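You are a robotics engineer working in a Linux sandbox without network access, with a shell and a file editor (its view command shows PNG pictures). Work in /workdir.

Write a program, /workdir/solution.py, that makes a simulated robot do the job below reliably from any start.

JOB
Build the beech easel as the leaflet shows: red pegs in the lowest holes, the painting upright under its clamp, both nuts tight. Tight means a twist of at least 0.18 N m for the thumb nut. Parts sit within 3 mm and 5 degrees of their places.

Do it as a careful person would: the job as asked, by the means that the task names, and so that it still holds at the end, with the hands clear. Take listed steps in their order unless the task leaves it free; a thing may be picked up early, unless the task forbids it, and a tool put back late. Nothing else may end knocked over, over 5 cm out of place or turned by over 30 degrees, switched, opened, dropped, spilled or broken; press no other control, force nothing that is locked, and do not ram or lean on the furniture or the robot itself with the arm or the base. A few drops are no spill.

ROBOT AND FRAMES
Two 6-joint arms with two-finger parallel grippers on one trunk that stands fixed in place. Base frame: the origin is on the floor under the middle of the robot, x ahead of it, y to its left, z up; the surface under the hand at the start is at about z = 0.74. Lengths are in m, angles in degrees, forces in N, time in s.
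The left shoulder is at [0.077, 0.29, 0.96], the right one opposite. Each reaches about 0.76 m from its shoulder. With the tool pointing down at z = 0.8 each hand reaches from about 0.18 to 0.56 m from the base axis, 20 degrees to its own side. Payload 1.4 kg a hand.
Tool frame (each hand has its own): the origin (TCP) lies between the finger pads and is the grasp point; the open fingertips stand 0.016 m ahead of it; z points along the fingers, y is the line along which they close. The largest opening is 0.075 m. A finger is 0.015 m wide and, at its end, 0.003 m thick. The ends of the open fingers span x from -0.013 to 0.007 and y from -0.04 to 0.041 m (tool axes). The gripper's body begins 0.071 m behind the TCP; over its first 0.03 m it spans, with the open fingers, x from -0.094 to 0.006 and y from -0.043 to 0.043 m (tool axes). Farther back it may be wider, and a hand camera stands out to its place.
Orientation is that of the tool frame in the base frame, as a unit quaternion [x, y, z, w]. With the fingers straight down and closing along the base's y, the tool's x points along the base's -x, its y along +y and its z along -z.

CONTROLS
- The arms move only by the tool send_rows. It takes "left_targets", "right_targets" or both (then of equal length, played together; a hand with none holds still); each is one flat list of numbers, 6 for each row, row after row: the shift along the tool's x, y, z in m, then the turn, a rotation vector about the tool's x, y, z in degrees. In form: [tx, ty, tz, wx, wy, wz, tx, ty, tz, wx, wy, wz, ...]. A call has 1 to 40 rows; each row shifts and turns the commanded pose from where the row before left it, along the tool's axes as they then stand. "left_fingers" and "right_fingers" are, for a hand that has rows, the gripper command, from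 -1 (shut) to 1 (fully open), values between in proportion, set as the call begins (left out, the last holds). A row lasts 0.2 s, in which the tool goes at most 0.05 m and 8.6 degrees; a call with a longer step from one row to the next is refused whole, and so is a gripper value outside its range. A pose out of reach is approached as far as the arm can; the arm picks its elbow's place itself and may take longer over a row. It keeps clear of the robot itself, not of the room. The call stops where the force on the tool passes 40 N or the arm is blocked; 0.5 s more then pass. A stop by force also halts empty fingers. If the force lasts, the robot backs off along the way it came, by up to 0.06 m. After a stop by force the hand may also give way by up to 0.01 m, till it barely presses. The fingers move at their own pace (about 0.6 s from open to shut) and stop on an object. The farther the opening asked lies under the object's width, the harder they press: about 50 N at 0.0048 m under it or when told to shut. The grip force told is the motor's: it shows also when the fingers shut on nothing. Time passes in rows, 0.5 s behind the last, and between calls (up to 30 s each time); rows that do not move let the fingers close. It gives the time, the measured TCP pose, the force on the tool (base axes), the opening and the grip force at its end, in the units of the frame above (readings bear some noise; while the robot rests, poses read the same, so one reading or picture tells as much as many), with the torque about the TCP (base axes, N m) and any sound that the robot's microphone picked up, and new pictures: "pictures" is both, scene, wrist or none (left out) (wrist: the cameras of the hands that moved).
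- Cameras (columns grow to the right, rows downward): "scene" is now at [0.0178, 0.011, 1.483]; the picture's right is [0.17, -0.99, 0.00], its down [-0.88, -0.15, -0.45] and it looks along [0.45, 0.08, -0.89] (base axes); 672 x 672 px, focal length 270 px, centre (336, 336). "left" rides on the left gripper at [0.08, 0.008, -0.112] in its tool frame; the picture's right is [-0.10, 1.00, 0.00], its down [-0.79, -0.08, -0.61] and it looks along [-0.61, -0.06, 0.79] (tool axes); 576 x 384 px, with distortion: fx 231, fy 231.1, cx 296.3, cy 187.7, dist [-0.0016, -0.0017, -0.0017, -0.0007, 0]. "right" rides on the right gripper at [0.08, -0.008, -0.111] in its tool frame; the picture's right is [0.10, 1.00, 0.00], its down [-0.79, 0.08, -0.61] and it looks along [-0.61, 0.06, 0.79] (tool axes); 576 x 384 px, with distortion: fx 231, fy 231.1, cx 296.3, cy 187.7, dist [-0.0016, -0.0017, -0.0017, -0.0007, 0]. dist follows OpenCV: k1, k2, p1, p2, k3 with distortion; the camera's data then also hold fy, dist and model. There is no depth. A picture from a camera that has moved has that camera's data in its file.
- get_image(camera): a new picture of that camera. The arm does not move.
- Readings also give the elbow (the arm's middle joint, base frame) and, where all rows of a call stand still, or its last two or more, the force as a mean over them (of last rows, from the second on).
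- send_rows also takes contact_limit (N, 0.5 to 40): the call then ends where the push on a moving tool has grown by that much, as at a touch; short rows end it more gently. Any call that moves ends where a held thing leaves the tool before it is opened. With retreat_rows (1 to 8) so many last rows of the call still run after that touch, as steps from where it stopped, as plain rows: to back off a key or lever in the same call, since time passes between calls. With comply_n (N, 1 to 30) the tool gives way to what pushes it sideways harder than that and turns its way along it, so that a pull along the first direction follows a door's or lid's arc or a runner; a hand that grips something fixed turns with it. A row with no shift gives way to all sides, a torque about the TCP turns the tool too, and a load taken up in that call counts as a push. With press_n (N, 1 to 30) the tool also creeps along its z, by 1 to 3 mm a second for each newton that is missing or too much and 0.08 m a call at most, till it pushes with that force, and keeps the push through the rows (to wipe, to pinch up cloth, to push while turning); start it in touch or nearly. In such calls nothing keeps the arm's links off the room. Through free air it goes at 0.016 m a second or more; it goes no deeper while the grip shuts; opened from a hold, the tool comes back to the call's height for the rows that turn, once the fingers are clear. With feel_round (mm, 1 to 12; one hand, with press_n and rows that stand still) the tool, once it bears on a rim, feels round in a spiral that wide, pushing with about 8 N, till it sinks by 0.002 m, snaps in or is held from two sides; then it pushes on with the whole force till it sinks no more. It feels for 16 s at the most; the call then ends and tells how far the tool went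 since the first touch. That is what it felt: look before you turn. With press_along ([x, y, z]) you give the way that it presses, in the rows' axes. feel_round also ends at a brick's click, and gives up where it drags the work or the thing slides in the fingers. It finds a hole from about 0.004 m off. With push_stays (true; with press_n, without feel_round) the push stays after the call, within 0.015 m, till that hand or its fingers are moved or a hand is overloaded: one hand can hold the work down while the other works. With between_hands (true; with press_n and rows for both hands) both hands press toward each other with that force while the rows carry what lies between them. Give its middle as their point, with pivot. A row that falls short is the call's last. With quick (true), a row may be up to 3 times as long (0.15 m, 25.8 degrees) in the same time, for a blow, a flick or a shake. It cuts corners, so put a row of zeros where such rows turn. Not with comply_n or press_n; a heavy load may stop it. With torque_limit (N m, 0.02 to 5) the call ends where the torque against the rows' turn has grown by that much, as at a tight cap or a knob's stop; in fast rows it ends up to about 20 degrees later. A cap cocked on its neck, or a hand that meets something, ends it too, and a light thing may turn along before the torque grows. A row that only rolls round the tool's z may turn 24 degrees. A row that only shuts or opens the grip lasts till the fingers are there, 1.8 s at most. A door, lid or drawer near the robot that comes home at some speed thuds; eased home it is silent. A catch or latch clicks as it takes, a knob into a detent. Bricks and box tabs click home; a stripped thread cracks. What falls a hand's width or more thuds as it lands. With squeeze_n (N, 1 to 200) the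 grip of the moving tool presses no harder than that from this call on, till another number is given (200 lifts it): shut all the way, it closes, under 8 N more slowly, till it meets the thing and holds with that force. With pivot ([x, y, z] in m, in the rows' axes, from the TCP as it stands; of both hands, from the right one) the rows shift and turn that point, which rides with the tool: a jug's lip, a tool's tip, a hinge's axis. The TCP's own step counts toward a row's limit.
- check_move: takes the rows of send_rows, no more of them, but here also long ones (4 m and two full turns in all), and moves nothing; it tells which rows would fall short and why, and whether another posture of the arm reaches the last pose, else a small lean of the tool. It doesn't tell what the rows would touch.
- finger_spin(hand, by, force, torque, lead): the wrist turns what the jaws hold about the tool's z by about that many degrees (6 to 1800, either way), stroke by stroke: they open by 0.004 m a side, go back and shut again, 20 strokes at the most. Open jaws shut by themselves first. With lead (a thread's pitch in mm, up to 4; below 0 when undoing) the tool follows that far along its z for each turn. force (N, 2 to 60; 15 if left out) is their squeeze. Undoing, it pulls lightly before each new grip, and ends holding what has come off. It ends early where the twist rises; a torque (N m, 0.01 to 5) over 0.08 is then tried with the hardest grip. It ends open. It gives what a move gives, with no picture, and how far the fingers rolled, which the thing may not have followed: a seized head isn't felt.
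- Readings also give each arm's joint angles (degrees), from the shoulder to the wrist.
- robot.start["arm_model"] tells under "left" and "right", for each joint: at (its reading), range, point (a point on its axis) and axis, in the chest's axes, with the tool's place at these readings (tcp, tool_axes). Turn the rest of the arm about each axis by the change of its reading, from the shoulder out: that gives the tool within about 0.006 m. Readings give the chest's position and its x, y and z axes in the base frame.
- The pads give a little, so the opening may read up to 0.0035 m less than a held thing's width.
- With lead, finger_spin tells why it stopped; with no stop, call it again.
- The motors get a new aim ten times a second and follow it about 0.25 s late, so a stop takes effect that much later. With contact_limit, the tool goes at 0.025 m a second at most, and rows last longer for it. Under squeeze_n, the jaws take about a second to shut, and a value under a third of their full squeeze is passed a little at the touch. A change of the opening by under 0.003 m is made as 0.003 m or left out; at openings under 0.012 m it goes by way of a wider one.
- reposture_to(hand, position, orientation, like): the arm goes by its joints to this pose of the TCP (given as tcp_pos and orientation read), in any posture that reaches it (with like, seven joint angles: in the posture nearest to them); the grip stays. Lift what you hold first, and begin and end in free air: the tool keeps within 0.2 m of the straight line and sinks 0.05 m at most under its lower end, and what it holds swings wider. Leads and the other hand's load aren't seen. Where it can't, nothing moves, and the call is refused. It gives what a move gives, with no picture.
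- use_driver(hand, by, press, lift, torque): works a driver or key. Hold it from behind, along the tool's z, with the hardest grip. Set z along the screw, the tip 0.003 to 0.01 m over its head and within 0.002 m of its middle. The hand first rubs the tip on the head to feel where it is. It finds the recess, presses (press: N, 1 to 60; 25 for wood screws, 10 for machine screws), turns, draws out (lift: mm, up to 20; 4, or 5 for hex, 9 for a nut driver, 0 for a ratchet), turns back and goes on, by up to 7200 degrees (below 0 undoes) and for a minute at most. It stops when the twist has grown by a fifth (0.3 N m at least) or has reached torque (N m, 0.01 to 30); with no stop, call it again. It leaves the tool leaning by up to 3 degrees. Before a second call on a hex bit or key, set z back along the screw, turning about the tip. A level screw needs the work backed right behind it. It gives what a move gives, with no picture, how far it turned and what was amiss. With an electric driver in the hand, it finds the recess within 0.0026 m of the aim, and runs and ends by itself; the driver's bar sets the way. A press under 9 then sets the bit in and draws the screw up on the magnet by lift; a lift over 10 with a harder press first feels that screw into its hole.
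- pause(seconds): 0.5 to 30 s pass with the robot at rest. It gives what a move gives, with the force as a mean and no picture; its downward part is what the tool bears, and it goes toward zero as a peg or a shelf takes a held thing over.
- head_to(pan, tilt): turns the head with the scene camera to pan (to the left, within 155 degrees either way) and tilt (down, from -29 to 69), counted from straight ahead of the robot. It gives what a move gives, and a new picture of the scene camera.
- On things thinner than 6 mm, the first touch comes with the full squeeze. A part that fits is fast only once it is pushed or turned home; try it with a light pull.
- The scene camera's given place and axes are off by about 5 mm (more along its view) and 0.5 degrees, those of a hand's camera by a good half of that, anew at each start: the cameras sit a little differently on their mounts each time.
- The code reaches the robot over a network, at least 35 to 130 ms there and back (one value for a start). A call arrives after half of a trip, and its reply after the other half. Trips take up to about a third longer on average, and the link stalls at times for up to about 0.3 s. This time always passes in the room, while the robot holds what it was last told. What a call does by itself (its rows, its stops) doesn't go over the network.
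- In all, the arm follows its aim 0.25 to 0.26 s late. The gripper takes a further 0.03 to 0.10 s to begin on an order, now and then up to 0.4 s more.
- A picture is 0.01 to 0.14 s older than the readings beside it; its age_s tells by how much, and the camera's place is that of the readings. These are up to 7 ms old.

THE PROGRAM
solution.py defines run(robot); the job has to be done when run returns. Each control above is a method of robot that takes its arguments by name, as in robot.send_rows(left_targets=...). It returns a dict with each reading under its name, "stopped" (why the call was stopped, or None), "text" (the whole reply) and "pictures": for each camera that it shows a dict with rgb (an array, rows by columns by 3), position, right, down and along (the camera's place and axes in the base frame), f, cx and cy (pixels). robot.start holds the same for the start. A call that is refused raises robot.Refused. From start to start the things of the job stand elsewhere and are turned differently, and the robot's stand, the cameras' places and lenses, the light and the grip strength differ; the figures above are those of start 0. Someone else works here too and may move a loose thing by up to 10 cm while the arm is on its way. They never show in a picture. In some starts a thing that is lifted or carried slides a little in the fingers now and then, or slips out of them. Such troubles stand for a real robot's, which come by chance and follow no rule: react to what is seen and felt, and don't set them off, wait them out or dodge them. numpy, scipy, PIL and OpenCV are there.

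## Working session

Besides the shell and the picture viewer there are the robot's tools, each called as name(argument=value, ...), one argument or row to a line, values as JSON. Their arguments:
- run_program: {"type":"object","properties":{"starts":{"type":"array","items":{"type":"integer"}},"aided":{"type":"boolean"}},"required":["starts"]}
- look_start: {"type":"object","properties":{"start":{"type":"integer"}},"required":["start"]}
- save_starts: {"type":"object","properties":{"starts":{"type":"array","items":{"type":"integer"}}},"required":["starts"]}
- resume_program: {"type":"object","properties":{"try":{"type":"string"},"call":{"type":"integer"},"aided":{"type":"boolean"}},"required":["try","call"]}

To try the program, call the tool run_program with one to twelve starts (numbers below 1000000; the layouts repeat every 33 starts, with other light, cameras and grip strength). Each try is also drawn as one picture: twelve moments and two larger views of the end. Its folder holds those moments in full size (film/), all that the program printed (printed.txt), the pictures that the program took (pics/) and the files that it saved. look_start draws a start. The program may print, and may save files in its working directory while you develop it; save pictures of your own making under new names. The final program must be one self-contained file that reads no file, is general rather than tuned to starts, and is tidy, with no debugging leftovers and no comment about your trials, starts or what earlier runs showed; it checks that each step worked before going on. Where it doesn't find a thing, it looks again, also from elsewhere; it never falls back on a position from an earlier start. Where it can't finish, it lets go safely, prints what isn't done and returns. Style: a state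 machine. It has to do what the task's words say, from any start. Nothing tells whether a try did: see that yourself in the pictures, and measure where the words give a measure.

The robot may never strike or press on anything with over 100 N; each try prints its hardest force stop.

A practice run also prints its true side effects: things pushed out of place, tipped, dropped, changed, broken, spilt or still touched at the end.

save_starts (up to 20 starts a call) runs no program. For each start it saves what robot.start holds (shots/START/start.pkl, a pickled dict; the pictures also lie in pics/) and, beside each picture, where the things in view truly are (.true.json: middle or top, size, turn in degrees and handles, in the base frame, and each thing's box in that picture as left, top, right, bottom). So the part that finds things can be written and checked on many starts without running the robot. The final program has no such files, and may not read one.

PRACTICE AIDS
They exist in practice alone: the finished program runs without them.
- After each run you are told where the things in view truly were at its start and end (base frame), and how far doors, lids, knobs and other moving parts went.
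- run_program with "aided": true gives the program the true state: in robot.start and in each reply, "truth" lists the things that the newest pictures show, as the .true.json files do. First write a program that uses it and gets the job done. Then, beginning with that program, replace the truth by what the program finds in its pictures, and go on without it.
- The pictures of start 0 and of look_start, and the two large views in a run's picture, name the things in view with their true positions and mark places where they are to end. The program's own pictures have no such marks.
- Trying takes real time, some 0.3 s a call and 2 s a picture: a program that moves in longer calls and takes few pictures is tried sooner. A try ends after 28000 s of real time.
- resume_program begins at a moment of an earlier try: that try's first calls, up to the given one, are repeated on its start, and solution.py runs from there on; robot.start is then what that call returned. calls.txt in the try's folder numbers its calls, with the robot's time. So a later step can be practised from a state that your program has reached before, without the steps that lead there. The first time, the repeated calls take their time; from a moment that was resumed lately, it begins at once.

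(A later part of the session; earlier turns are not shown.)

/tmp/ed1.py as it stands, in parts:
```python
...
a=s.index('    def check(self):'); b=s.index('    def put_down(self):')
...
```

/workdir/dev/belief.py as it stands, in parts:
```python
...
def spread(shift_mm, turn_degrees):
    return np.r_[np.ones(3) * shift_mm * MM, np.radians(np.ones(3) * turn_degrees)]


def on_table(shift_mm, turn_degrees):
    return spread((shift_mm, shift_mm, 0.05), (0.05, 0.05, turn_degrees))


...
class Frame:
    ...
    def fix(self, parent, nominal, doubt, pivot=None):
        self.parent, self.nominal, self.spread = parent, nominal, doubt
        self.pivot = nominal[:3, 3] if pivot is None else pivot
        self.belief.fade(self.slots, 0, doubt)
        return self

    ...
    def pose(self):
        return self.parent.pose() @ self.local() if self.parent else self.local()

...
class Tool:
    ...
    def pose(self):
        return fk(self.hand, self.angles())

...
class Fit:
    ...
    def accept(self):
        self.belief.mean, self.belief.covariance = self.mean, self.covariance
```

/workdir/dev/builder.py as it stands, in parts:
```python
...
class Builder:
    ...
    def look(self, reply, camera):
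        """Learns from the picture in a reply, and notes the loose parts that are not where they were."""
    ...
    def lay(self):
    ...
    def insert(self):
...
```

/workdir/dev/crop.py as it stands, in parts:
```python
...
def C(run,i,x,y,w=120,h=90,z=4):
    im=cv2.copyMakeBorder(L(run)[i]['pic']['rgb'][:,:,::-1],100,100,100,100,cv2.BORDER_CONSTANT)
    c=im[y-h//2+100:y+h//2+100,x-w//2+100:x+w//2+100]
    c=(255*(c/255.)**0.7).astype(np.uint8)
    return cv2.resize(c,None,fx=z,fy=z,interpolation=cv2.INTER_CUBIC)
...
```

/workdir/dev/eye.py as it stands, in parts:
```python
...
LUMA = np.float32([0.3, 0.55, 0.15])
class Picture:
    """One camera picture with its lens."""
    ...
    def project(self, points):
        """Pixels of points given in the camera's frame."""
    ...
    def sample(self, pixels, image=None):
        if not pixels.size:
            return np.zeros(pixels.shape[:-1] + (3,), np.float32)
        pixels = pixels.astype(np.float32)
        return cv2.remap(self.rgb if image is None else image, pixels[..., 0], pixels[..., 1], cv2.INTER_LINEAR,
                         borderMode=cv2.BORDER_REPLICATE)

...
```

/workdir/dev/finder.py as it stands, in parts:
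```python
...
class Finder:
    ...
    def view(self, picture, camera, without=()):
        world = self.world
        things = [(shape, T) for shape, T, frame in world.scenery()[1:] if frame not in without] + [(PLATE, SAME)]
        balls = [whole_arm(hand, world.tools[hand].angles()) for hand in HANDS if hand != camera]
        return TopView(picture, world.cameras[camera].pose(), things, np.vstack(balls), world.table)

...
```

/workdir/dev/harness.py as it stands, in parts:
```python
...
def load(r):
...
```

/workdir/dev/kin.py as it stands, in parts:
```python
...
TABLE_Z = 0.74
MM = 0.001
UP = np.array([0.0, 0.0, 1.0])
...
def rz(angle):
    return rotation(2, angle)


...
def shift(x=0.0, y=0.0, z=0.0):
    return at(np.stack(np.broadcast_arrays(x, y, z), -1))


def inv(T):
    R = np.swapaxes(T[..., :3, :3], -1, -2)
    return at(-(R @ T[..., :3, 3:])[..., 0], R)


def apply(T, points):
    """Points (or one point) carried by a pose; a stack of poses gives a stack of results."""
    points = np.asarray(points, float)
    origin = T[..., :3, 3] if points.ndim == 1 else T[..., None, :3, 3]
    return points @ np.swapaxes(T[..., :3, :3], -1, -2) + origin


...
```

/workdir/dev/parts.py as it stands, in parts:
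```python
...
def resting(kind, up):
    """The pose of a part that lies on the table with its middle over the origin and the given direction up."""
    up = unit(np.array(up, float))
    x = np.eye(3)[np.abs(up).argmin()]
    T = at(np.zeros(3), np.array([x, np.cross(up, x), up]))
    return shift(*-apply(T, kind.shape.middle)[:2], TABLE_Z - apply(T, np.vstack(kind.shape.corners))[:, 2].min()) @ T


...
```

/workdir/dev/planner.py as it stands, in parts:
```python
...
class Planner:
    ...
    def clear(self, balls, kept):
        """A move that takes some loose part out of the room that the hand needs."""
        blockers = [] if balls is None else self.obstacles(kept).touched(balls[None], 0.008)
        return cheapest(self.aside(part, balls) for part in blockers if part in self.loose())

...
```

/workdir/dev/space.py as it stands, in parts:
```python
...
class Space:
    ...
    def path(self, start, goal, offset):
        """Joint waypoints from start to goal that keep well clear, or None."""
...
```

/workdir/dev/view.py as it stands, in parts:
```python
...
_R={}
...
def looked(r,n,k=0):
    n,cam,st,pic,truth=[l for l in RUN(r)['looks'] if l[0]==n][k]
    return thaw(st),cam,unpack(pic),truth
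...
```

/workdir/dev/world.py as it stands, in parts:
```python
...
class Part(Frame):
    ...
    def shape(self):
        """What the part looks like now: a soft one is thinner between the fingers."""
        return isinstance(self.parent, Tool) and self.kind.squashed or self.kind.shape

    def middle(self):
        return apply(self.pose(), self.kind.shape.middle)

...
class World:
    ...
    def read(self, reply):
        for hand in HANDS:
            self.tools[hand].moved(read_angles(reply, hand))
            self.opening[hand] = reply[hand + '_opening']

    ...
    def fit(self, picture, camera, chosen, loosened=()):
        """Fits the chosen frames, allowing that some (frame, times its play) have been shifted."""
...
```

```bash
cd /workdir/dev; cat space.py | sed -n 1,195p; cat dbg.py harness.py; cat /tmp/t41.py | head -30
```

```text
# ---------------------------------------------------------------- room to move
# The robot and what it carries are balls (x, y, z, radius); obstacles are boxes.

FAR = 0.05
ROBOT_BOXES = [(-80, 165, -410, 410, 820, 890), (-50, 50, -50, 50, 890, 1600)]


def steps(a, b, stride):
    return np.linspace(a, b, max(2, math.ceil(abs(b - a) / stride) + 1))


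def finger_balls():
    balls = []
    for z in np.r_[16, 11, 6, 0:-67:-7.3]:
        back, outside = [np.interp(-z, -FINGER_Z, side) for side in (FINGER_BACK, FINGER_OUTSIDE)]
        radius = float(np.clip(-z / 15, 0, 2))
        balls += [(x, y, z, radius) for x in steps(back, FINGER_FRONT, 9) for y in (0, outside)]
        balls += [(x, outside / 2, z, radius) for x in (back, FINGER_FRONT) if outside > 10]
    return np.array(balls) * MM


def palm_balls(hand, stride):
    balls = [(x, y, -74, 13) for x in steps(-83, -5, stride) for y in steps(-32, 32, stride)]
    balls += [(-80, 0, -94, 20), (86, 8 * SIDE[hand], -119, 20)] + [(-44, 0, z, 33) for z in (-100, -122, -144, -166)]
    return np.array(balls + [(x, 8 * SIDE[hand], -125, 8) for x in steps(-15, 70, 0.75 * stride)]) * MM


FINGER_BALLS = finger_balls()
PALM_BALLS = {hand: palm_balls(hand, 12) for hand in HANDS}
HULL_BALLS = {hand: palm_balls(hand, 120) for hand in HANDS}
LINK_BALLS = {0: np.array([(0, 0, z, 0.042) for z in steps(0.1, 0.22, 0.04)] + [(0, 0, 0.264, 0.06)]),
              1: np.array([(-0.06, 0, z, 0.04) for z in steps(0.02, 0.245, 0.035)]),
              2: np.array([(-0.06, 0, 0.074, 0.042), (-0.05, 0, 0.03, 0.036)])}


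def hand_balls(hand, opening):
    finger = FINGER_BALLS + [0, opening / 2, 0, 0]
    return np.vstack([finger, finger * [1, -1, 1, 1], PALM_BALLS[hand]])


def part_balls(kind, stride=0.009):
    """Points along the edges of a part's bulk."""
    points = []
    for box in kind.bulk:
        for k in range(3):
            points += list(itertools.product(*[steps(*box[i], stride) if i == k else box[i] for i in range(3)]))
    return np.pad(np.array(points), ((0, 0), (0, 1)))


def carried(T, balls):
    centres = apply(T, balls[:, :3])
    return np.concatenate([centres, np.broadcast_to(balls[:, 3:], centres.shape[:-1] + (1,))], -1)


def arm_balls(frames):
    return np.concatenate([carried(frames[k], balls) for k, balls in LINK_BALLS.items()], -2)


def whole_arm(hand, q):
    frames = link_frames(hand, q)
    return np.vstack([carried(frames[-1], hand_balls(hand, FULL_OPENING)[::5]), arm_balls(frames)])


class Obstacles:
    """Boxes, each with its owner."""

    def __init__(self):
        self.boxes = []

    def add(self, T, bulk, owner=None, round=False):
        for box in bulk:
            centre, half = T @ at(box.mean(1)), (box[:, 1] - box[:, 0]) / 2
            reach = np.abs(centre[:3, :3]) @ half + FAR
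            self.boxes.append((inv(centre), half, round, centre[:3, 3] - reach, centre[:3, 3] + reach, owner))
        return self

    def add_part(self, kind, T, owner=None):
        return self.add(T, kind.bulk, owner, kind.round)

    def distances(self, balls):
        """For a stack of sets of balls, the distance of each set from each box, up to FAR."""
        result = np.full((len(balls), len(self.boxes)), FAR)
        columns = np.ascontiguousarray(np.moveaxis(balls, -1, 0), np.float32)
        low, high = (columns[:3] - columns[3]).min(2).T, (columns[:3] + columns[3]).max(2).T
        for k, (into, half, round, box_low, box_high, _) in enumerate(self.boxes):
            near = np.nonzero(((low < box_high) & (high > box_low)).all(1))[0]
            if len(near):
                some = columns[:, near].reshape(4, -1)
                p = np.abs(np.float32(into[:3, :3]) @ some[:3] + np.float32(into[:3, 3:]))
                if round:
                    p[0], p[1] = np.hypot(p[0], p[1]), 0
                p -= np.float32(half[:, None])
                inside = np.minimum(np.maximum(np.maximum(p[0], p[1]), p[2]), 0)
                outside = np.sqrt(np.square(np.maximum(p, 0)).sum(0))
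                result[near, k] = np.minimum((inside + outside - some[3]).reshape(len(near), -1).min(1), FAR)
        return result

    def clearance(self, balls):
        return self.distances(balls).min(1, initial=FAR)

    def touched(self, balls, margin):
        near = self.distances(balls).min(0) < margin
        return list(dict.fromkeys(box[-1] for box, hit in zip(self.boxes, near) if hit))


ROBOT = Obstacles().add(SAME, np.array(ROBOT_BOXES).reshape(-1, 3, 2) * MM + np.array([-0.008, 0.008]))


def over_table(balls, table_z=TABLE_Z):
    return (balls[..., 2] - balls[..., 3]).min(-1) - table_z


class Space:
    """How much room one arm has, with a given grip and load, among obstacles and beside the other arm."""

    def __init__(self, hand, opening, obstacles, load=None, other=None):
        self.hand, self.obstacles, self.other = hand, obstacles, other
        self.balls = hand_balls(hand, opening)
        if load is not None:
            self.balls = np.vstack([self.balls, load])

    def bodies(self, q):
        frames = link_frames(self.hand, q)
        return carried(frames[-1], self.balls), arm_balls(frames)

    def clearance(self, q, table_weight=1.0):
        if len(q) > 200:
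            return np.concatenate([self.clearance(q[i:i + 200], table_weight) for i in range(0, len(q), 200)])
        hand, arm = self.bodies(q)
        room = [over_table(hand) * table_weight] + [o.clearance(balls) for o in (self.obstacles, ROBOT) for balls in (hand, arm)]
        coarse = np.concatenate([hand[:, ::4], hand[:, 2 * len(FINGER_BALLS):][:, :len(PALM_BALLS[self.hand])], arm], 1)
        room.append(self.apart(coarse[:, :-arm.shape[1]], np.array([[*SHOULDER[self.hand], 0.09]])))
        if self.other is not None:
            room.append(self.apart(coarse, self.other) - 0.015)
        return np.min(room, 0)

    @staticmethod
    def apart(balls, others):
        square = (np.square(balls[..., :3]).sum(-1)[..., None] + np.square(others[:, :3]).sum(-1)
                  - 2 * balls[..., :3] @ others[:, :3].T)
        return (np.sqrt(np.maximum(square, 0)) - balls[..., 3:] - others[:, 3]).min((1, 2))

    def path(self, start, goal, offset):
        """Joint waypoints from start to goal that keep well clear, or None."""
        ends = np.array([start, goal])
        room_at_ends = np.minimum(self.clearance(ends), 0.03) - 0.002
        weight = np.array([1.3, 1.3, 1.0, 0.7, 0.6, 0.4])
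        low, high = np.maximum(ends.min(0) - 45, LIMITS[:, 0] + offset + [0, 0, 8, 3, 14, 3]), \
            np.minimum(ends.max(0) + 45, LIMITS[:, 1] + offset - [0, 0, 3, 3, 14, 3])
        random = np.random.default_rng(0)

        def free_share(a, b, wanted):
            share = np.linspace(0, 1, int(norm((b - a) * weight) / 2.0) + 2)[1:]
            q = a + (b - a) * share[:, None]
            needed = (room_at_ends + 0.0012 * np.maximum(norm((q[:, None] - ends) * weight) - 3, 0)).min(1)
            blocked = np.nonzero(self.clearance(q) < np.minimum(needed, wanted))[0]
            return 1.0 if not len(blocked) else 0.0 if blocked[0] < 2 else share[blocked[0] - 2]

        def extend(tree, target, wanted):
            nearest = min(tree, key=lambda way: norm((way[-1] - target) * weight))
            share = free_share(nearest[-1], target, wanted)
            if share > 0:
                tree.append(nearest + [nearest[-1] + (target - nearest[-1]) * share])
            return share

        def shorten(way, wanted):
            for _ in range(30 if len(way) > 2 else 0):
                i, j = sorted(random.integers(0, len(way) - 1, 2))
                a, b = [way[k] + (way[k + 1] - way[k]) * random.uniform() for k in (i, j)]
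                if i < j and free_share(a, b, wanted) == 1:
                    way = way[:i + 1] + [a, b] + way[j + 1:]
            kept = [0]
            while kept[-1] < len(way) - 1:
                kept.append(next((j for j in range(len(way) - 1, kept[-1] + 1, -1)
                                  if free_share(way[kept[-1]], way[j], wanted) == 1), kept[-1] + 1))
            return [way[k] for k in kept]

        for wanted, tries in ((0.028, 150), (0.014, 400)):
            trees = [[start]], [[goal]]
            if free_share(start, goal, wanted) == 1:
                return [start, goal]
            for n in range(tries):
                one, two = trees[n % 2], trees[1 - n % 2]
                target = random.uniform(low, high)
                if n % 4 < 2:
                    target = np.clip(one[random.integers(len(one))][-1] + random.normal(0, 12, 6), low, high)
                if extend(one, target, wanted) > 0 and extend(two, one[-1][-1], wanted) == 1:
                    return shorten(trees[0][-1] + trees[1][-1][-2::-1], wanted)
        return None

NAME={'easel sill':'sill','easel foot':'foot','dipper rail':'dipper rail','dipper cup':'cup','easel upright':'upright','ledge peg':'peg','easel ledge':'ledge','small canvas painting':'painting','canvas clamp':'clamp','head rail':'head rail','thumb nut':'nut'}
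def true_poses(truth):
    out=[]
    for t in truth:
        if t['name'] in NAME:
            k=KINDS[NAME[t['name']]]; R=rz(t['yaw'])@k.rest
            out.append((k,at(np.array(t['centre'])-R[:3,:3]@k.shape.middle)@R))
    return out
def from_truth(world,truth,noise=0):
    rng=np.random.default_rng(1)
    for k,T in true_poses(truth):
        p=next(p for p in world.parts if p.kind is k and not p.found)
        if noise: T=shift(*rng.normal(0,noise*MM,2))@about(T[:3,3],rz(rng.normal(0,noise/2)))@T
        p.lay(T,on_table(max(noise,0.5),max(noise/2,0.5) if k.name not in('nut','cup') else 0.01))
def overlay(fit,z=2,box=None):
    pic,E=fit.picture,fit.final
    x0,y0,x1,y1=box or (0,0,pic.width,pic.height)
    im=cv2.resize((255*(pic.rgb[y0:y1,x0:x1,::-1]/255)**0.8).astype(np.uint8),None,fx=z,fy=z,interpolation=cv2.INTER_CUBIC)
    t,s=E.match(np.zeros(len(E.pixel)),1.0)
    for p,w in zip(E.pixel-[x0,y0],s):
        cv2.circle(im,tuple((((p+0.5)*z-0.5)*16).astype(int)),14,(0,255,0) if w>0.3 else (0,0,255),-1,cv2.LINE_AA,4)
    return im

import pickle,copyreg,os,time,zlib,traceback,base64,io
np.set_printoptions(precision=2,suppress=True,linewidth=200)
def _kind(n): return KINDS[n]
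class _P(pickle.Pickler):
    def persistent_id(s,o):
        if isinstance(o,Kind): return ('k',o.name)
        if isinstance(o,Proxy): return ('r',)
        if isinstance(o,dict) and 'pictures' in o: return ('n',None)
        if isinstance(o,type) and globals().get(o.__name__) is o: return ('c',o.__name__)
        if type(o).__name__=='method': return ('m',o.__name__)
    def reducer_override(s,o):
        t=type(o)
        if globals().get(t.__name__) is t and not isinstance(o,type) and t.__module__==Kind.__module__ and hasattr(o,'__dict__'):
            return object.__new__,(t,),o.__dict__
        return NotImplemented
class _U(pickle.Unpickler):
    robot=None
    def persistent_load(s,p):
        return KINDS[p[1]] if p[0]=='k' else s.robot if p[0]=='r' else globals().get(p[1],Dev) if p[0]=='c' else p[1]
def freeze(b):
    f=io.BytesIO(); _P(f).dump(b); return zlib.compress(f.getvalue(),1)
def thaw(data,robot=None):
    u=_U(io.BytesIO(zlib.decompress(data))); u.robot=robot; b=u.load()
    if isinstance(getattr(b,'state',None),str): b.state=getattr(b,b.state,b.state)
    return b
def pack(p):
    p=dict(p); p['rgb']=cv2.imencode('.png',np.ascontiguousarray(p['rgb'][:,:,:3]))[1]; return p
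def unpack(p):
    p=dict(p); p['rgb']=cv2.imdecode(p['rgb'],1); return p
WALL={}
class Proxy:
    def __init__(s,robot,n=0): s.r,s.n,s.start,s.Refused,s.log,s.last,s.truth=robot,n,robot.start,robot.Refused,[],robot.start,robot.start.get('truth')
    def __getattr__(s,name):
        def f(**kw):
            s.n+=1; t0=time.time()
            try: r=getattr(s.r,name)(**kw); k='pic' if r.get('pictures') else 'call'; WALL[k]=WALL.get(k,0)+time.time()-t0
            except s.Refused as e:
                print('  REFUSED',name,e); raise
            if 'time_s' in r and 'left_wrist_force' in r: s.last=r
            if r.get('truth'): s.truth=r['truth']
            s.log.append((s.n,name,kw,{k:v for k,v in r.items() if k!='pictures'}))
            x=extra(r)
            if x: print('  #%d'%s.n,x)
            return r
        return f
def extra(r):
    return ' | '.join(l for l in r['text'].split('\n') if l and not l.startswith(('stops so far','time_s','left_','right_','left joints','right joints','chest','head pan','picture','truth','taken')))[:600]
def vec(t): return '%s mm %s deg'%((t[:3]*1000).round(1),np.degrees(t[3:]).round(1))
def truth_errors(w,truth):
    out=[]
    for p in w.parts:
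        c=[t for t in truth if NAME.get(t['name'])==p.kind.name]
        if p.found and c:
            t=min(c,key=lambda t:norm(p.middle()-t['centre'])); d=(p.middle()-t['centre'])*1000
            out.append((p,d,t))
    return out
def rel_err(w,p,truth):
    E={q:t for q,d,t in truth_errors(w,truth)}
    if p not in E or w.sill not in E: return None
    S=w.sill.pose(); d=(E[w.sill]['yaw']-heading(S[:3,0])+90)%180-90; d=np.sign(d)*max(abs(d)-0.5,0)
    true=(np.array(E[p]['centre'])-E[w.sill]['centre'])@(S@rz(d))[:3,:3]
    return ((p.middle()-w.sill.middle())@S[:3,:3]-true)*1000
class Dev(Builder):
    STOP=None; TROUBLES=99; MAXCALLS=900; MAXTIME=1200
    def run(self):
        import sys
        R=self.arms.robot; n0,t0=R.n,time.time(); steps=0; OUT[:]=[open('log.stream','wb')]; screen=sys.stdout; sys.stdout=open('out.txt','w')
        try:
            while self.state:
                m=self.move
                print('#%d %.0fs %s %s'%(R.n,R.last['time_s'],self.state.__name__,'' if m is None or self.state.__name__=='choose' else '%s %s seat %s'%(m.part.kind.name,m.hand,m.seat)))
                keep('marks',(R.n,self.state.__name__),freeze(self)); steps+=1
                if self.STOP and self.STOP(): break
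                if R.n-n0>self.MAXCALLS or time.time()-t0>self.MAXTIME or steps>self.MOST_STEPS: print('CAP'); break
                self.step()
                if self.troubles>self.TROUBLES: break
        except Exception: traceback.print_exc(file=__import__('sys').stdout)
        print('WALL %.0f cpu %.0f'%(time.time()-t0,time.process_time()),{k:int(v) for k,v in WALL.items()})
        try: self.verdict()
        except Exception: traceback.print_exc(file=__import__('sys').stdout)
        for l in R.log: keep('log',None,l)
        OUT[0].close(); sys.stdout.close(); sys.stdout=screen
        print(*[l[:300] for l in open('out.txt').read().split('\n') if l.startswith(('Trouble','VERDICT','WALL','CAP','Done','Not done','Traceback'))][-8:],sep='\n')
    def step(self):
        f=self.state
        def g():
            self.state=f
            try: return f()
            except Trouble: raise
            except Exception: traceback.print_exc(file=__import__('sys').stdout); raise
        self.state=g; super().step()
    def look(self,reply,camera,*a,**k):
        R=self.arms.robot
        if KEEP: keep('looks',None,(R.n,camera,freeze(self),pack(reply['pictures'][camera]),reply.get('truth')))
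        pic=super().look(reply,camera,*a,**k); m=self.move; s=LAST[0]
        e=''
        if m and reply.get('truth'):
            E={p:d for p,d,t in truth_errors(self.world,reply['truth'])}; w=self.world
            if m.part in E and w.sill in E and w.sill.seat is not None and m.part is not w.sill: e='err %s sill %s'%(rel_err(w,m.part,reply['truth']).round(1),E[w.sill].round(0))
        print('  %s#%d'%('look' if not m or camera==m.hand else 'eye2',R.n),' '.join('%s:%.2f'%(p.kind.name[:4],v) for p,v in s.items() if v<0.4 or m and p is m.part),e)
        return pic
    def tell(self,r,late):
        h=self.move.hand; t=r[h+'_wrist_torque'][2]
        if not late or t>0.12: print('   turn #%d h=%.1f turned %.0f late %d T %.2f F %s'%(self.arms.robot.n,self.height(),self.move.turned,late,t,r[h+'_wrist_force']))
    def note_poke(self):
        m=self.move; R=self.arms.robot; tip=FINGER_Z[0]*MM*UP; E=self.socket()
        print('   poke #%d tip'%R.n,((apply(self.world.tools[m.hand].pose(),tip)-apply(self.poking(0),tip))@E[:3,:3]/MM).round(1),'out %.1f'%self.forward(),'BRACED'*m.braced,'F',(E[:3,:3].T@R.last[m.hand+'_wrist_force']).round(0))
    def verdict(self):
        R=self.arms.robot; T=R.get_image(camera='scene').get('truth')
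        if not T: return
        S=[t for t in T if t['name']=='easel sill']
        if not S or self.world.sill.seat is None: return
        yaw=S[0]['yaw']; yaw+=180*(math.cos(math.radians(yaw-heading(self.world.sill.pose()[:3,0])))<0)
        E=at(np.array(S[0]['centre'])*[1,1,0]+UP*TABLE_Z)@rz(yaw); out=[]
        for t in T:
            k=KINDS.get(NAME.get(t['name']))
            if k is None or k.name=='sill': continue
            d=min((apply(inv(E),t['centre'])-apply(s,k.shape.middle) for s in k.seats),key=norm)*1000
            if norm(d)<40: out.append('%s %s%s'%(k.name[:4],','.join('%.0f'%v for v in d).replace('-0','0'),' t%d'%t['tilt'] if 1<t.get('tilt',0)<40 else ''))
        print('VERDICT',' | '.join(out))
    def note(self,easel,corner,step):
        m=self.move; R=self.arms.robot; t=np.degrees(Rotation.from_matrix((inv(easel)@m.part.pose()@inv(m.target))[:3,:3]).as_rotvec())
        f=lambda v:' '.join('%.1f'%x for x in v).replace('.0','')
        print('   #%d r%d'%(R.n,m.tried[-1]),(f(step.offset)+' / '+f(step.tilt)) if step else 'SEEN h=%.1f'%self.height(),' at',f(self.offset(easel,corner)),'/',f(t),' F',' '.join('%.0f'%x for x in easel[:3,:3].T@R.last[m.hand+'_wrist_force']))
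_settle=Arms.settle
def settle(self,hand,pose,tolerance,point=None,*a,**k):
    t=self.world.tools[hand]; p=pose[:3,3] if point is None else point; out=[]; f=self.follow
    def err(): return (tolerance@twist(SAME,inv(at(p))@pose@inv(t.pose())@at(p)))
    out.append(err()); n=self.robot.n
    def g(*a,**kk): r=f(*a,**kk); out.append(err()); return r
    self.follow=g
    try: r=_settle(self,hand,pose,tolerance,point,*a,**k)
    finally: del self.follow
    if point is None: print('  settle',' '.join('%.1f'%norm(e) for e in out),out[-1].round(1))
    return r
Arms.settle=settle
_wipe=Arms.wipe
def wipe(self,hand,way,point,press,along,arrived):
    t=self.world.tools[hand]; P=inv(t.pose())@at(point); out=[]
    def note():
        d=((t.pose()@P)[:3,3]-point)*1000; F=np.array(self.robot.last[hand+'_wrist_force']); out.append('%.1f,%.1f(%.0f,%.0f)'%(d@along,d[2],-F@along,F[2]))
    def arr(): note(); return arrived()
    _wipe(self,hand,way,point,press,along,arr); note(); print('      wipe',' '.join(out))
Arms.wipe=wipe
OUT=[]; KEEP=True
def keep(kind,key,value): pickle.dump((kind,key,value),OUT[0])
def load(r):
    d=f'/workdir/runs/{r}/'
    if os.path.exists(d+'log.pkl'): return pickle.load(open(d+'log.pkl','rb'))
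    out=dict(marks={},looks=[],log=[]); f=open(d+'log.stream','rb')
    while f.peek(1):
        kind,key,value=pickle.load(f)
        if key is None: out[kind].append(value)
        else: out[kind][key]=value
    return out
_wl=World.look
def wlook(self,picture,camera):
    s=_wl(self,picture,camera); LAST[:]=[s]; return s
World.look=wlook; LAST=[{}]
_find=Finder.find
def find(self,picture,camera):
    lost=self.lost(); r=_find(self,picture,camera)
    print('  find',camera,' '.join('%s%s'%(p.kind.name[:4],':%.2f%s'%(p.quality,'' if len(lost)>6 else '@%s up%s'%(p.middle()[:2],np.array(upward_axis(p.pose()),int))) if p.found else ':LOST') for p in lost))
    return r
Finder.find=find
RESUME=None
def launch(robot,cls):
    if RESUME:
        n,data=RESUME; b=thaw(base64.b64decode(data),Proxy(robot,n)); b.__class__=cls; b.state=getattr(b,b.state.__name__)
        b.troubles=0; b.__dict__.setdefault('route',[])
        if not hasattr(b,'finder'):
            b.finder=Finder(b.world); b.world.table=np.minimum(np.minimum(MAP[...,0]-0.245,0.7-MAP[...,0]),0.56-np.abs(MAP[...,1]))
        for k,v in getattr(cls,'NEW',{}).items(): b.__dict__.setdefault(k,v)
    else: b=cls(Proxy(robot))
    b.run()
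import sys; sys.path.insert(0,'/workdir/dev')
from t_plan import *
np.set_printoptions(precision=1,suppress=True,linewidth=200)
w=setup(82); P=Planner(w); P.site=shift(0.453,-0.172,TABLE_Z)@rz(-40)
nut=min((p for p in w.parts if p.kind.name=='nut'),key=lambda p:p.middle()[0])
for p in w.parts:
    if p is not nut and p.kind.name!='cup':
        s=P.open_seats(p.kind)[0]; p.fix(None,P.site@p.kind.seats[s],on_table(1,1)); p.seat=s
rng=np.random.default_rng(0)
for y in (-0.3,-0.2,-0.14,-0.077,0):
  row=[]
  for x in (0.17,0.18,0.185,0.19,0.2,0.21):
    nut.lay(shift(x,y,TABLE_Z),on_table(1,0))
    c=[P.picks(nut,h,P.obstacles())[0] for h in HANDS]
    row.append('%.3f L%.1f/%d R%.1f/%d'%(x,c[0].min(),np.isfinite(c[0]).sum(),c[1].min(),np.isfinite(c[1]).sum()))
  print(y,' | '.join(row))
for k in range(8):
    for h in HANDS: w.belief.mean[w.tools[h].steady]=rng.normal(0,1,6)*np.radians([1.2,1.5,2,3,2,2])
    nut.lay(shift(0.185,-0.077,TABLE_Z),on_table(1,0)); m=P.next_move(nut.kind); print(m and (m.hand,round(m.cost,1),m.seat),end=' ')
```

```bash
cd /workdir; python3 - <<'E'
from PIL import Image
import glob
fs=['runs/051_start102/pics/1153_right.png','runs/051_start102/pics/1155_right.png','runs/051_start102/pics/1156_right.png']
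import os
print(sorted(os.listdir('runs/051_start102/pics'))[-60:])
E
cat dev/view.py dev/lib.py | head -80
```

```text
['916_right.json', '916_right.png', '920_right.json', '920_right.png', '923_right.json', '923_right.png', '924_left.json', '924_left.png', '926_right.json', '926_right.png', '927_left.json', '927_left.png', '931_right.json', '931_right.png', '932_left.json', '932_left.png', '934_right.json', '934_right.png', '935_left.json', '935_left.png', '938_right.json', '938_right.png', '939_left.json', '939_left.png', '941_right.json', '941_right.png', '942_left.json', '942_left.png', '944_right.json', '944_right.png', '945_left.json', '945_left.png', '950_right.json', '950_right.png', '951_left.json', '951_left.png', '957_right.json', '957_right.png', '959_left.json', '959_left.png', '966_right.json', '966_right.png', '967_left.json', '967_left.png', '973_right.json', '973_right.png', '974_left.json', '974_left.png', '980_right.json', '980_right.png', '981_left.json', '981_left.png', '987_right.json', '987_right.png', '988_left.json', '988_left.png', '994_right.json', '994_right.png', '995_left.json', '995_left.png']
import os; os.environ['MODS']=' '.join(m for m in 'head kin shapes parts eye belief space world finder grasps routes planner arms builder dbg harness'.split() if os.path.exists(f'/workdir/dev/{m}.py'))
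from lib import *
from crop import sheet
import sys
_R={}
def RUN(r):
    if r not in _R: _R[r]=load(r)
    return _R[r]
def looked(r,n,k=0):
    n,cam,st,pic,truth=[l for l in RUN(r)['looks'] if l[0]==n][k]
    return thaw(st),cam,unpack(pic),truth
def mark(r,n): return thaw([v for k,v in RUN(r)['marks'].items() if k[0]==n][-1])
def show(r,n,z=2,box=None,k=0,raw=False):
    b,cam,pic,truth=looked(r,n,k); w=b.world; P=Picture(pic)
    if raw:
        x0,y0,x1,y1=box or (0,0,P.width,P.height)
        return cv2.resize((255*(P.rgb[y0:y1,x0:x1,::-1]/255)**0.8).astype(np.uint8),None,fx=z,fy=z,interpolation=cv2.INTER_CUBIC)
    w.look(P,cam); w.belief.covariance=w.belief.covariance*1e-6; f=w.fit(P,cam,[p for p in w.parts if p.found]); return overlay(f,z,box)
if __name__=='__main__':
    r=sys.argv[1]; raw='raw' in sys.argv; ns=[int(a) for a in sys.argv[2:] if a.isdigit()]
    zoom='zoom' in sys.argv
    sheet([show(r,n,*( (3,(180,60,420,260)) if zoom else (1.4 if len(ns)>1 else 2,None)),raw=raw) for n in ns],min(len(ns),2))
import os
os.environ['OPENBLAS_NUM_THREADS']='1'
import os
for _f in os.environ.get('MODS','head kin shapes eye').split():
    exec(compile(open(f'/workdir/dev/{_f}.py').read(),f'/workdir/dev/{_f}.py','exec'))
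np.set_printoptions(precision=3,suppress=True,linewidth=170)
```

```bash
cd /workdir; ls runs | grep -E '^05[01]' | tr '\n' ' '; python3 - <<'E'
from PIL import Image
import os,re
fs=['runs/051_start102/pics/1153_right.png','runs/051_start102/pics/1155_right.png','runs/051_start102/pics/1156_right.png']
ims=[Image.open(f).convert('RGB') for f in fs]
S=Image.new('RGB',(576*3,384))
for k,i in enumerate(ims): S.paste(i,(576*k,0))
S.save('/tmp/a.png')
E
grep -n "approach nut" runs/050_start*/out.txt | head -40
```

```text
050_start58 050_start59 050_start60 050_start61 050_start62 050_start63 050_start64 050_start65 050_start67 050_start68 050_start69 050_start72 051_start101 051_start102 051_start73 051_start74 051_start75 051_start76 051_start77 051_start82 051_start85 051_start88 051_start90 051_start93 runs/050_start58/out.txt:29:#30 118s approach nut right seat None
runs/050_start58/out.txt:174:#188 514s approach nut right seat None
runs/050_start58/out.txt:677:#697 1874s approach nut right seat 0
runs/050_start58/out.txt:834:#913 2404s approach nut right seat 1
runs/050_start59/out.txt:672:#706 1969s approach nut right seat 0
runs/050_start59/out.txt:792:#874 2386s approach nut right seat 1
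runs/050_start61/out.txt:726:#786 2110s approach nut right seat 0
runs/050_start61/out.txt:851:#965 2552s approach nut right seat None
runs/050_start61/out.txt:862:#978 2587s approach nut right seat 1
runs/050_start62/out.txt:48:#47 165s approach nut right seat None
runs/050_start62/out.txt:712:#756 2076s approach nut right seat 0
runs/050_start62/out.txt:873:#982 2613s approach nut right seat 1
runs/050_start63/out.txt:676:#697 1794s approach nut right seat 0
runs/050_start63/out.txt:844:#926 2365s approach nut right seat 1
runs/050_start64/out.txt:29:#33 120s approach nut right seat None
runs/050_start64/out.txt:656:#672 1816s approach nut right seat 0
runs/050_start64/out.txt:794:#869 2310s approach nut right seat 1
runs/050_start65/out.txt:35:#34 138s approach nut right seat None
runs/050_start65/out.txt:657:#684 1858s approach nut right seat 0
runs/050_start65/out.txt:794:#876 2348s approach nut right seat 1
runs/050_start67/out.txt:962:#1006 2630s approach nut right seat 0
runs/050_start67/out.txt:1099:#1212 3210s approach nut right seat 1
runs/050_start68/out.txt:54:#58 232s approach nut right seat None
runs/050_start68/out.txt:769:#823 2252s approach nut right seat 0
runs/050_start68/out.txt:947:#1075 2841s approach nut right seat 1
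runs/050_start69/out.txt:29:#30 110s approach nut right seat None
runs/050_start69/out.txt:740:#766 2072s approach nut right seat 0
runs/050_start69/out.txt:895:#983 2584s approach nut right seat 1
runs/050_start72/out.txt:41:#47 163s approach nut right seat None
runs/050_start72/out.txt:762:#798 2016s approach nut right seat 0
runs/050_start72/out.txt:916:#1020 2520s approach nut right seat 1
```

View /tmp/a.png

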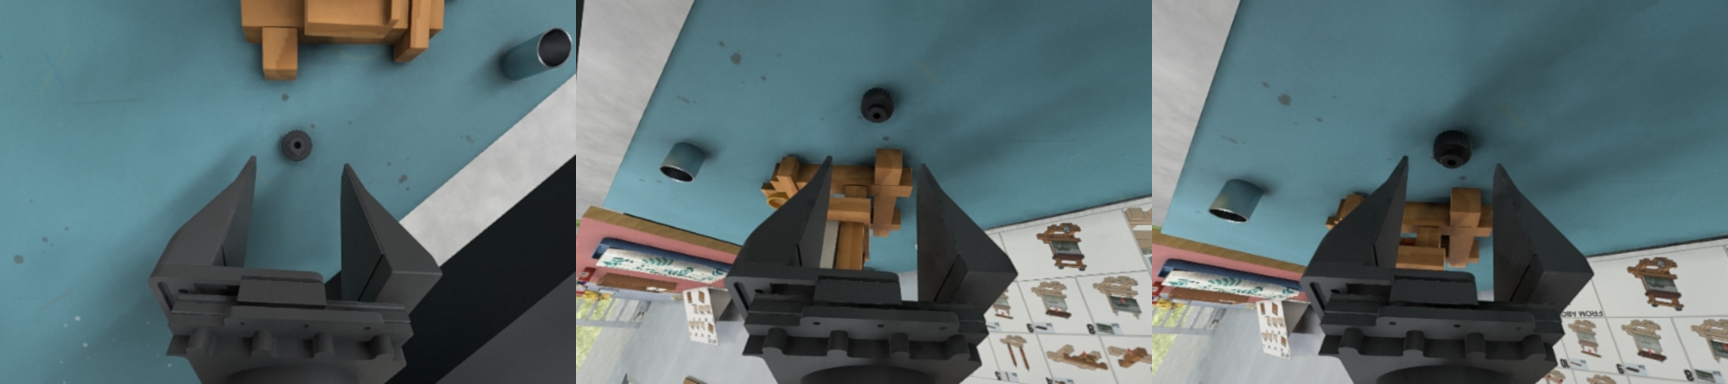

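```bash
cd /workdir; cat > /tmp/t50.py <<'E'
import sys; sys.path.insert(0,'/workdir/dev')
from view import *
import view,json,re
from PIL import Image
def hollow(picture,cam,part):
    top=part.middle()+UP*(part.kind.shape.hi[2]-part.kind.shape.lo[2])/2
    g=np.arange(-2,2.1,1)*MM
    cs=top+np.stack(np.broadcast_arrays(g[:,None],g,0),-1).reshape(-1,1,3)
    ring=apply(rz(np.arange(0,360,30)),X)
    L=[picture.sample(picture.project(apply(inv(cam),cs+ring*r*MM)))@LUMA+picture.dark*0.2 for r in (1.2,5.0)]
    return (L[0].mean(1)/np.percentile(L[1],25,axis=1)).min()
st=pickle.load(open('/workdir/shots/102/start.pkl','rb'))
crops=[]
def crop(P,cam,part):
    p=P.project(apply(inv(cam),part.middle())).astype(int); c=np.pad(P.rgb,((30,30),(30,30),(0,0)))[p[1]:p[1]+60,p[0]:p[0]+60]
    crops.append(cv2.resize(np.clip(255*(c/255)**0.55,0,255).astype(np.uint8)[:,:,::-1],None,fx=3,fy=3,interpolation=cv2.INTER_CUBIC))
for n,px in ((1153,(296,145)),(1155,(301,105)),(1156,(300,148))):
    d=json.load(open(f'/workdir/runs/051_start102/pics/{n}_right.json')); d['rgb']=np.array(Image.open(f'/workdir/runs/051_start102/pics/{n}_right.png').convert('RGB'))
    P=Picture(d); w=World(st); C=P.read_pose; ray=C[:3,:3]@np.r_[(np.array(px)-P.centre)/P.f,1]
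    best=None
    for dz in (-0.02,-0.01,0,0.01,0.02):
      for up in ((0,0,1),(0,0,-1)):
        w=World(st); C2=shift(z=dz)@C; w.cameras['scene'].fix(None,C2,spread(2,0.2)); spot=C2[:3,3]+ray*(TABLE_Z+0.0095-C2[2,3])/ray[2]
        nut=[p for p in w.parts if p.kind.name=='nut'][0]; nut.lay(shift(*spot[:2])@resting(nut.kind,up),on_table(3,0))
        f=w.fit(P,'scene',[nut]); f.accept(); print(n,dz,up[2],'%.2f h%.2f'%(f.support[nut],hollow(P,w.cameras['scene'].pose(),nut)),end=' | ')
      print()
    crop(P,w.cameras['scene'].pose(),nut)
for r in ('050_start58','050_start59','050_start62','050_start63','050_start64','050_start65','050_start67','050_start68','050_start69','050_start72'):
    txt=open(f'/workdir/runs/{r}/out.txt').read(); out=[]
    for m in list(re.finditer(r'approach nut (\w+) seat \w+\n((?:  .*\n)+)',txt))[-2:]:
        for n in re.findall(r'look#(\d+)',m.group(2))[:2]:
            b,cam,pic,_=looked(r,int(n)); w=b.world; P=Picture(pic); w.look(P,cam); part=b.move.part
            h=hollow(P,w.cameras[cam].pose(),part); s=w.support.get(part,0)
            if len(crops)<24 and len(out)<2: crop(P,w.cameras[cam].pose(),part)
            mid=part.middle(); part.lay(shift(*mid[:2])@resting(part.kind,(0,0,-1)),on_table(3,0)); f=w.fit(P,cam,[part]); f.accept()
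            out.append('%.2f h%.2f /%.2f h%.2f'%(s,h,f.support[part],hollow(P,w.cameras[cam].pose(),part)))
    print(r,' | '.join(out)); view._R.clear()
crops+=[crops[0]*0]*(-len(crops)%8)
cv2.imwrite('/tmp/a.png',np.vstack([np.hstack(crops[i:i+8]) for i in range(0,len(crops),8)]))
E
timeout 550 python3 /tmp/t50.py
```

```text
1153 -0.02 1 0.95 h0.19 | 1153 -0.02 -1 0.97 h0.19 | 
1153 -0.01 1 0.97 h0.19 | 1153 -0.01 -1 0.95 h0.19 | 
1153 0 1 0.92 h0.19 | 1153 0 -1 0.85 h0.19 | 
1153 0.01 1 0.71 h0.18 | 1153 0.01 -1 0.54 h0.19 | 
1153 0.02 1 0.53 h0.23 | 1153 0.02 -1 0.50 h0.21 | 
1155 -0.02 1 0.47 h0.90 | 1155 -0.02 -1 0.56 h0.08 | 
1155 -0.01 1 0.59 h0.94 | 1155 -0.01 -1 0.60 h0.07 | 
1155 0 1 0.82 h0.44 | 1155 0 -1 0.80 h0.07 | 
1155 0.01 1 0.83 h0.53 | 1155 0.01 -1 0.77 h0.06 | 
1155 0.02 1 0.74 h0.65 | 1155 0.02 -1 0.49 h0.12 | 
1156 -0.02 1 0.41 h0.81 | 1156 -0.02 -1 0.42 h0.08 | 
1156 -0.01 1 0.47 h0.90 | 1156 -0.01 -1 0.59 h0.07 | 
1156 0 1 0.77 h1.48 | 1156 0 -1 0.79 h0.07 | 
1156 0.01 1 0.76 h1.34 | 1156 0.01 -1 0.77 h0.07 | 
1156 0.02 1 0.49 h0.70 | 1156 0.02 -1 0.38 h0.63 | 
050_start58 0.75 h1.00 /0.72 h1.01 | 0.70 h1.00 /0.70 h1.00 | 0.89 h1.03 /0.64 h1.00 | 0.86 h1.04 /0.63 h1.02
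050_start59 0.82 h0.97 /0.68 h0.87 | 0.85 h0.95 /0.65 h0.93 | 0.84 h1.01 /0.75 h0.91 | 0.86 h0.95 /0.52 h0.98
050_start62 0.71 h1.01 /0.74 h1.01 | 0.76 h1.03 /0.65 h1.03 | 0.80 h0.98 /0.76 h1.00 | 0.74 h1.02 /0.63 h0.98
050_start63 0.83 h1.00 /0.79 h1.00 | 0.82 h0.98 /0.64 h1.01 | 0.79 h0.98 /0.66 h1.00 | 0.83 h0.99 /0.58 h0.97
050_start64 0.81 h1.01 /0.77 h1.01 | 0.86 h1.02 /0.71 h1.01 | 0.83 h1.01 /0.73 h1.01 | 0.81 h0.97 /0.64 h1.00
050_start65 0.78 h1.02 /0.64 h1.02 | 0.83 h1.01 /0.60 h1.02 | 0.83 h1.00 /0.72 h1.00 | 0.84 h0.99 /0.59 h0.98
050_start67 0.78 h1.01 /0.79 h1.00 | 0.77 h1.03 /0.72 h1.03 | 0.75 h0.98 /0.71 h1.00 | 0.74 h0.97 /0.54 h0.99
050_start68 0.75 h1.00 /0.76 h1.01 | 0.77 h1.01 /0.65 h1.01 | 0.90 h1.01 /0.76 h0.99 | 0.85 h0.99 /0.44 h0.99
050_start69 0.79 h0.99 /0.66 h0.98 | 0.80 h1.00 /0.68 h1.01 | 0.82 h0.99 /0.72 h0.98 | 0.84 h0.99 /0.61 h0.98
050_start72 0.78 h1.03 /0.79 h1.00 | 0.74 h0.99 /0.67 h0.96 | 0.73 h0.94 /0.76 h0.99 | 0.71 h0.97 /0.56 h0.99
```

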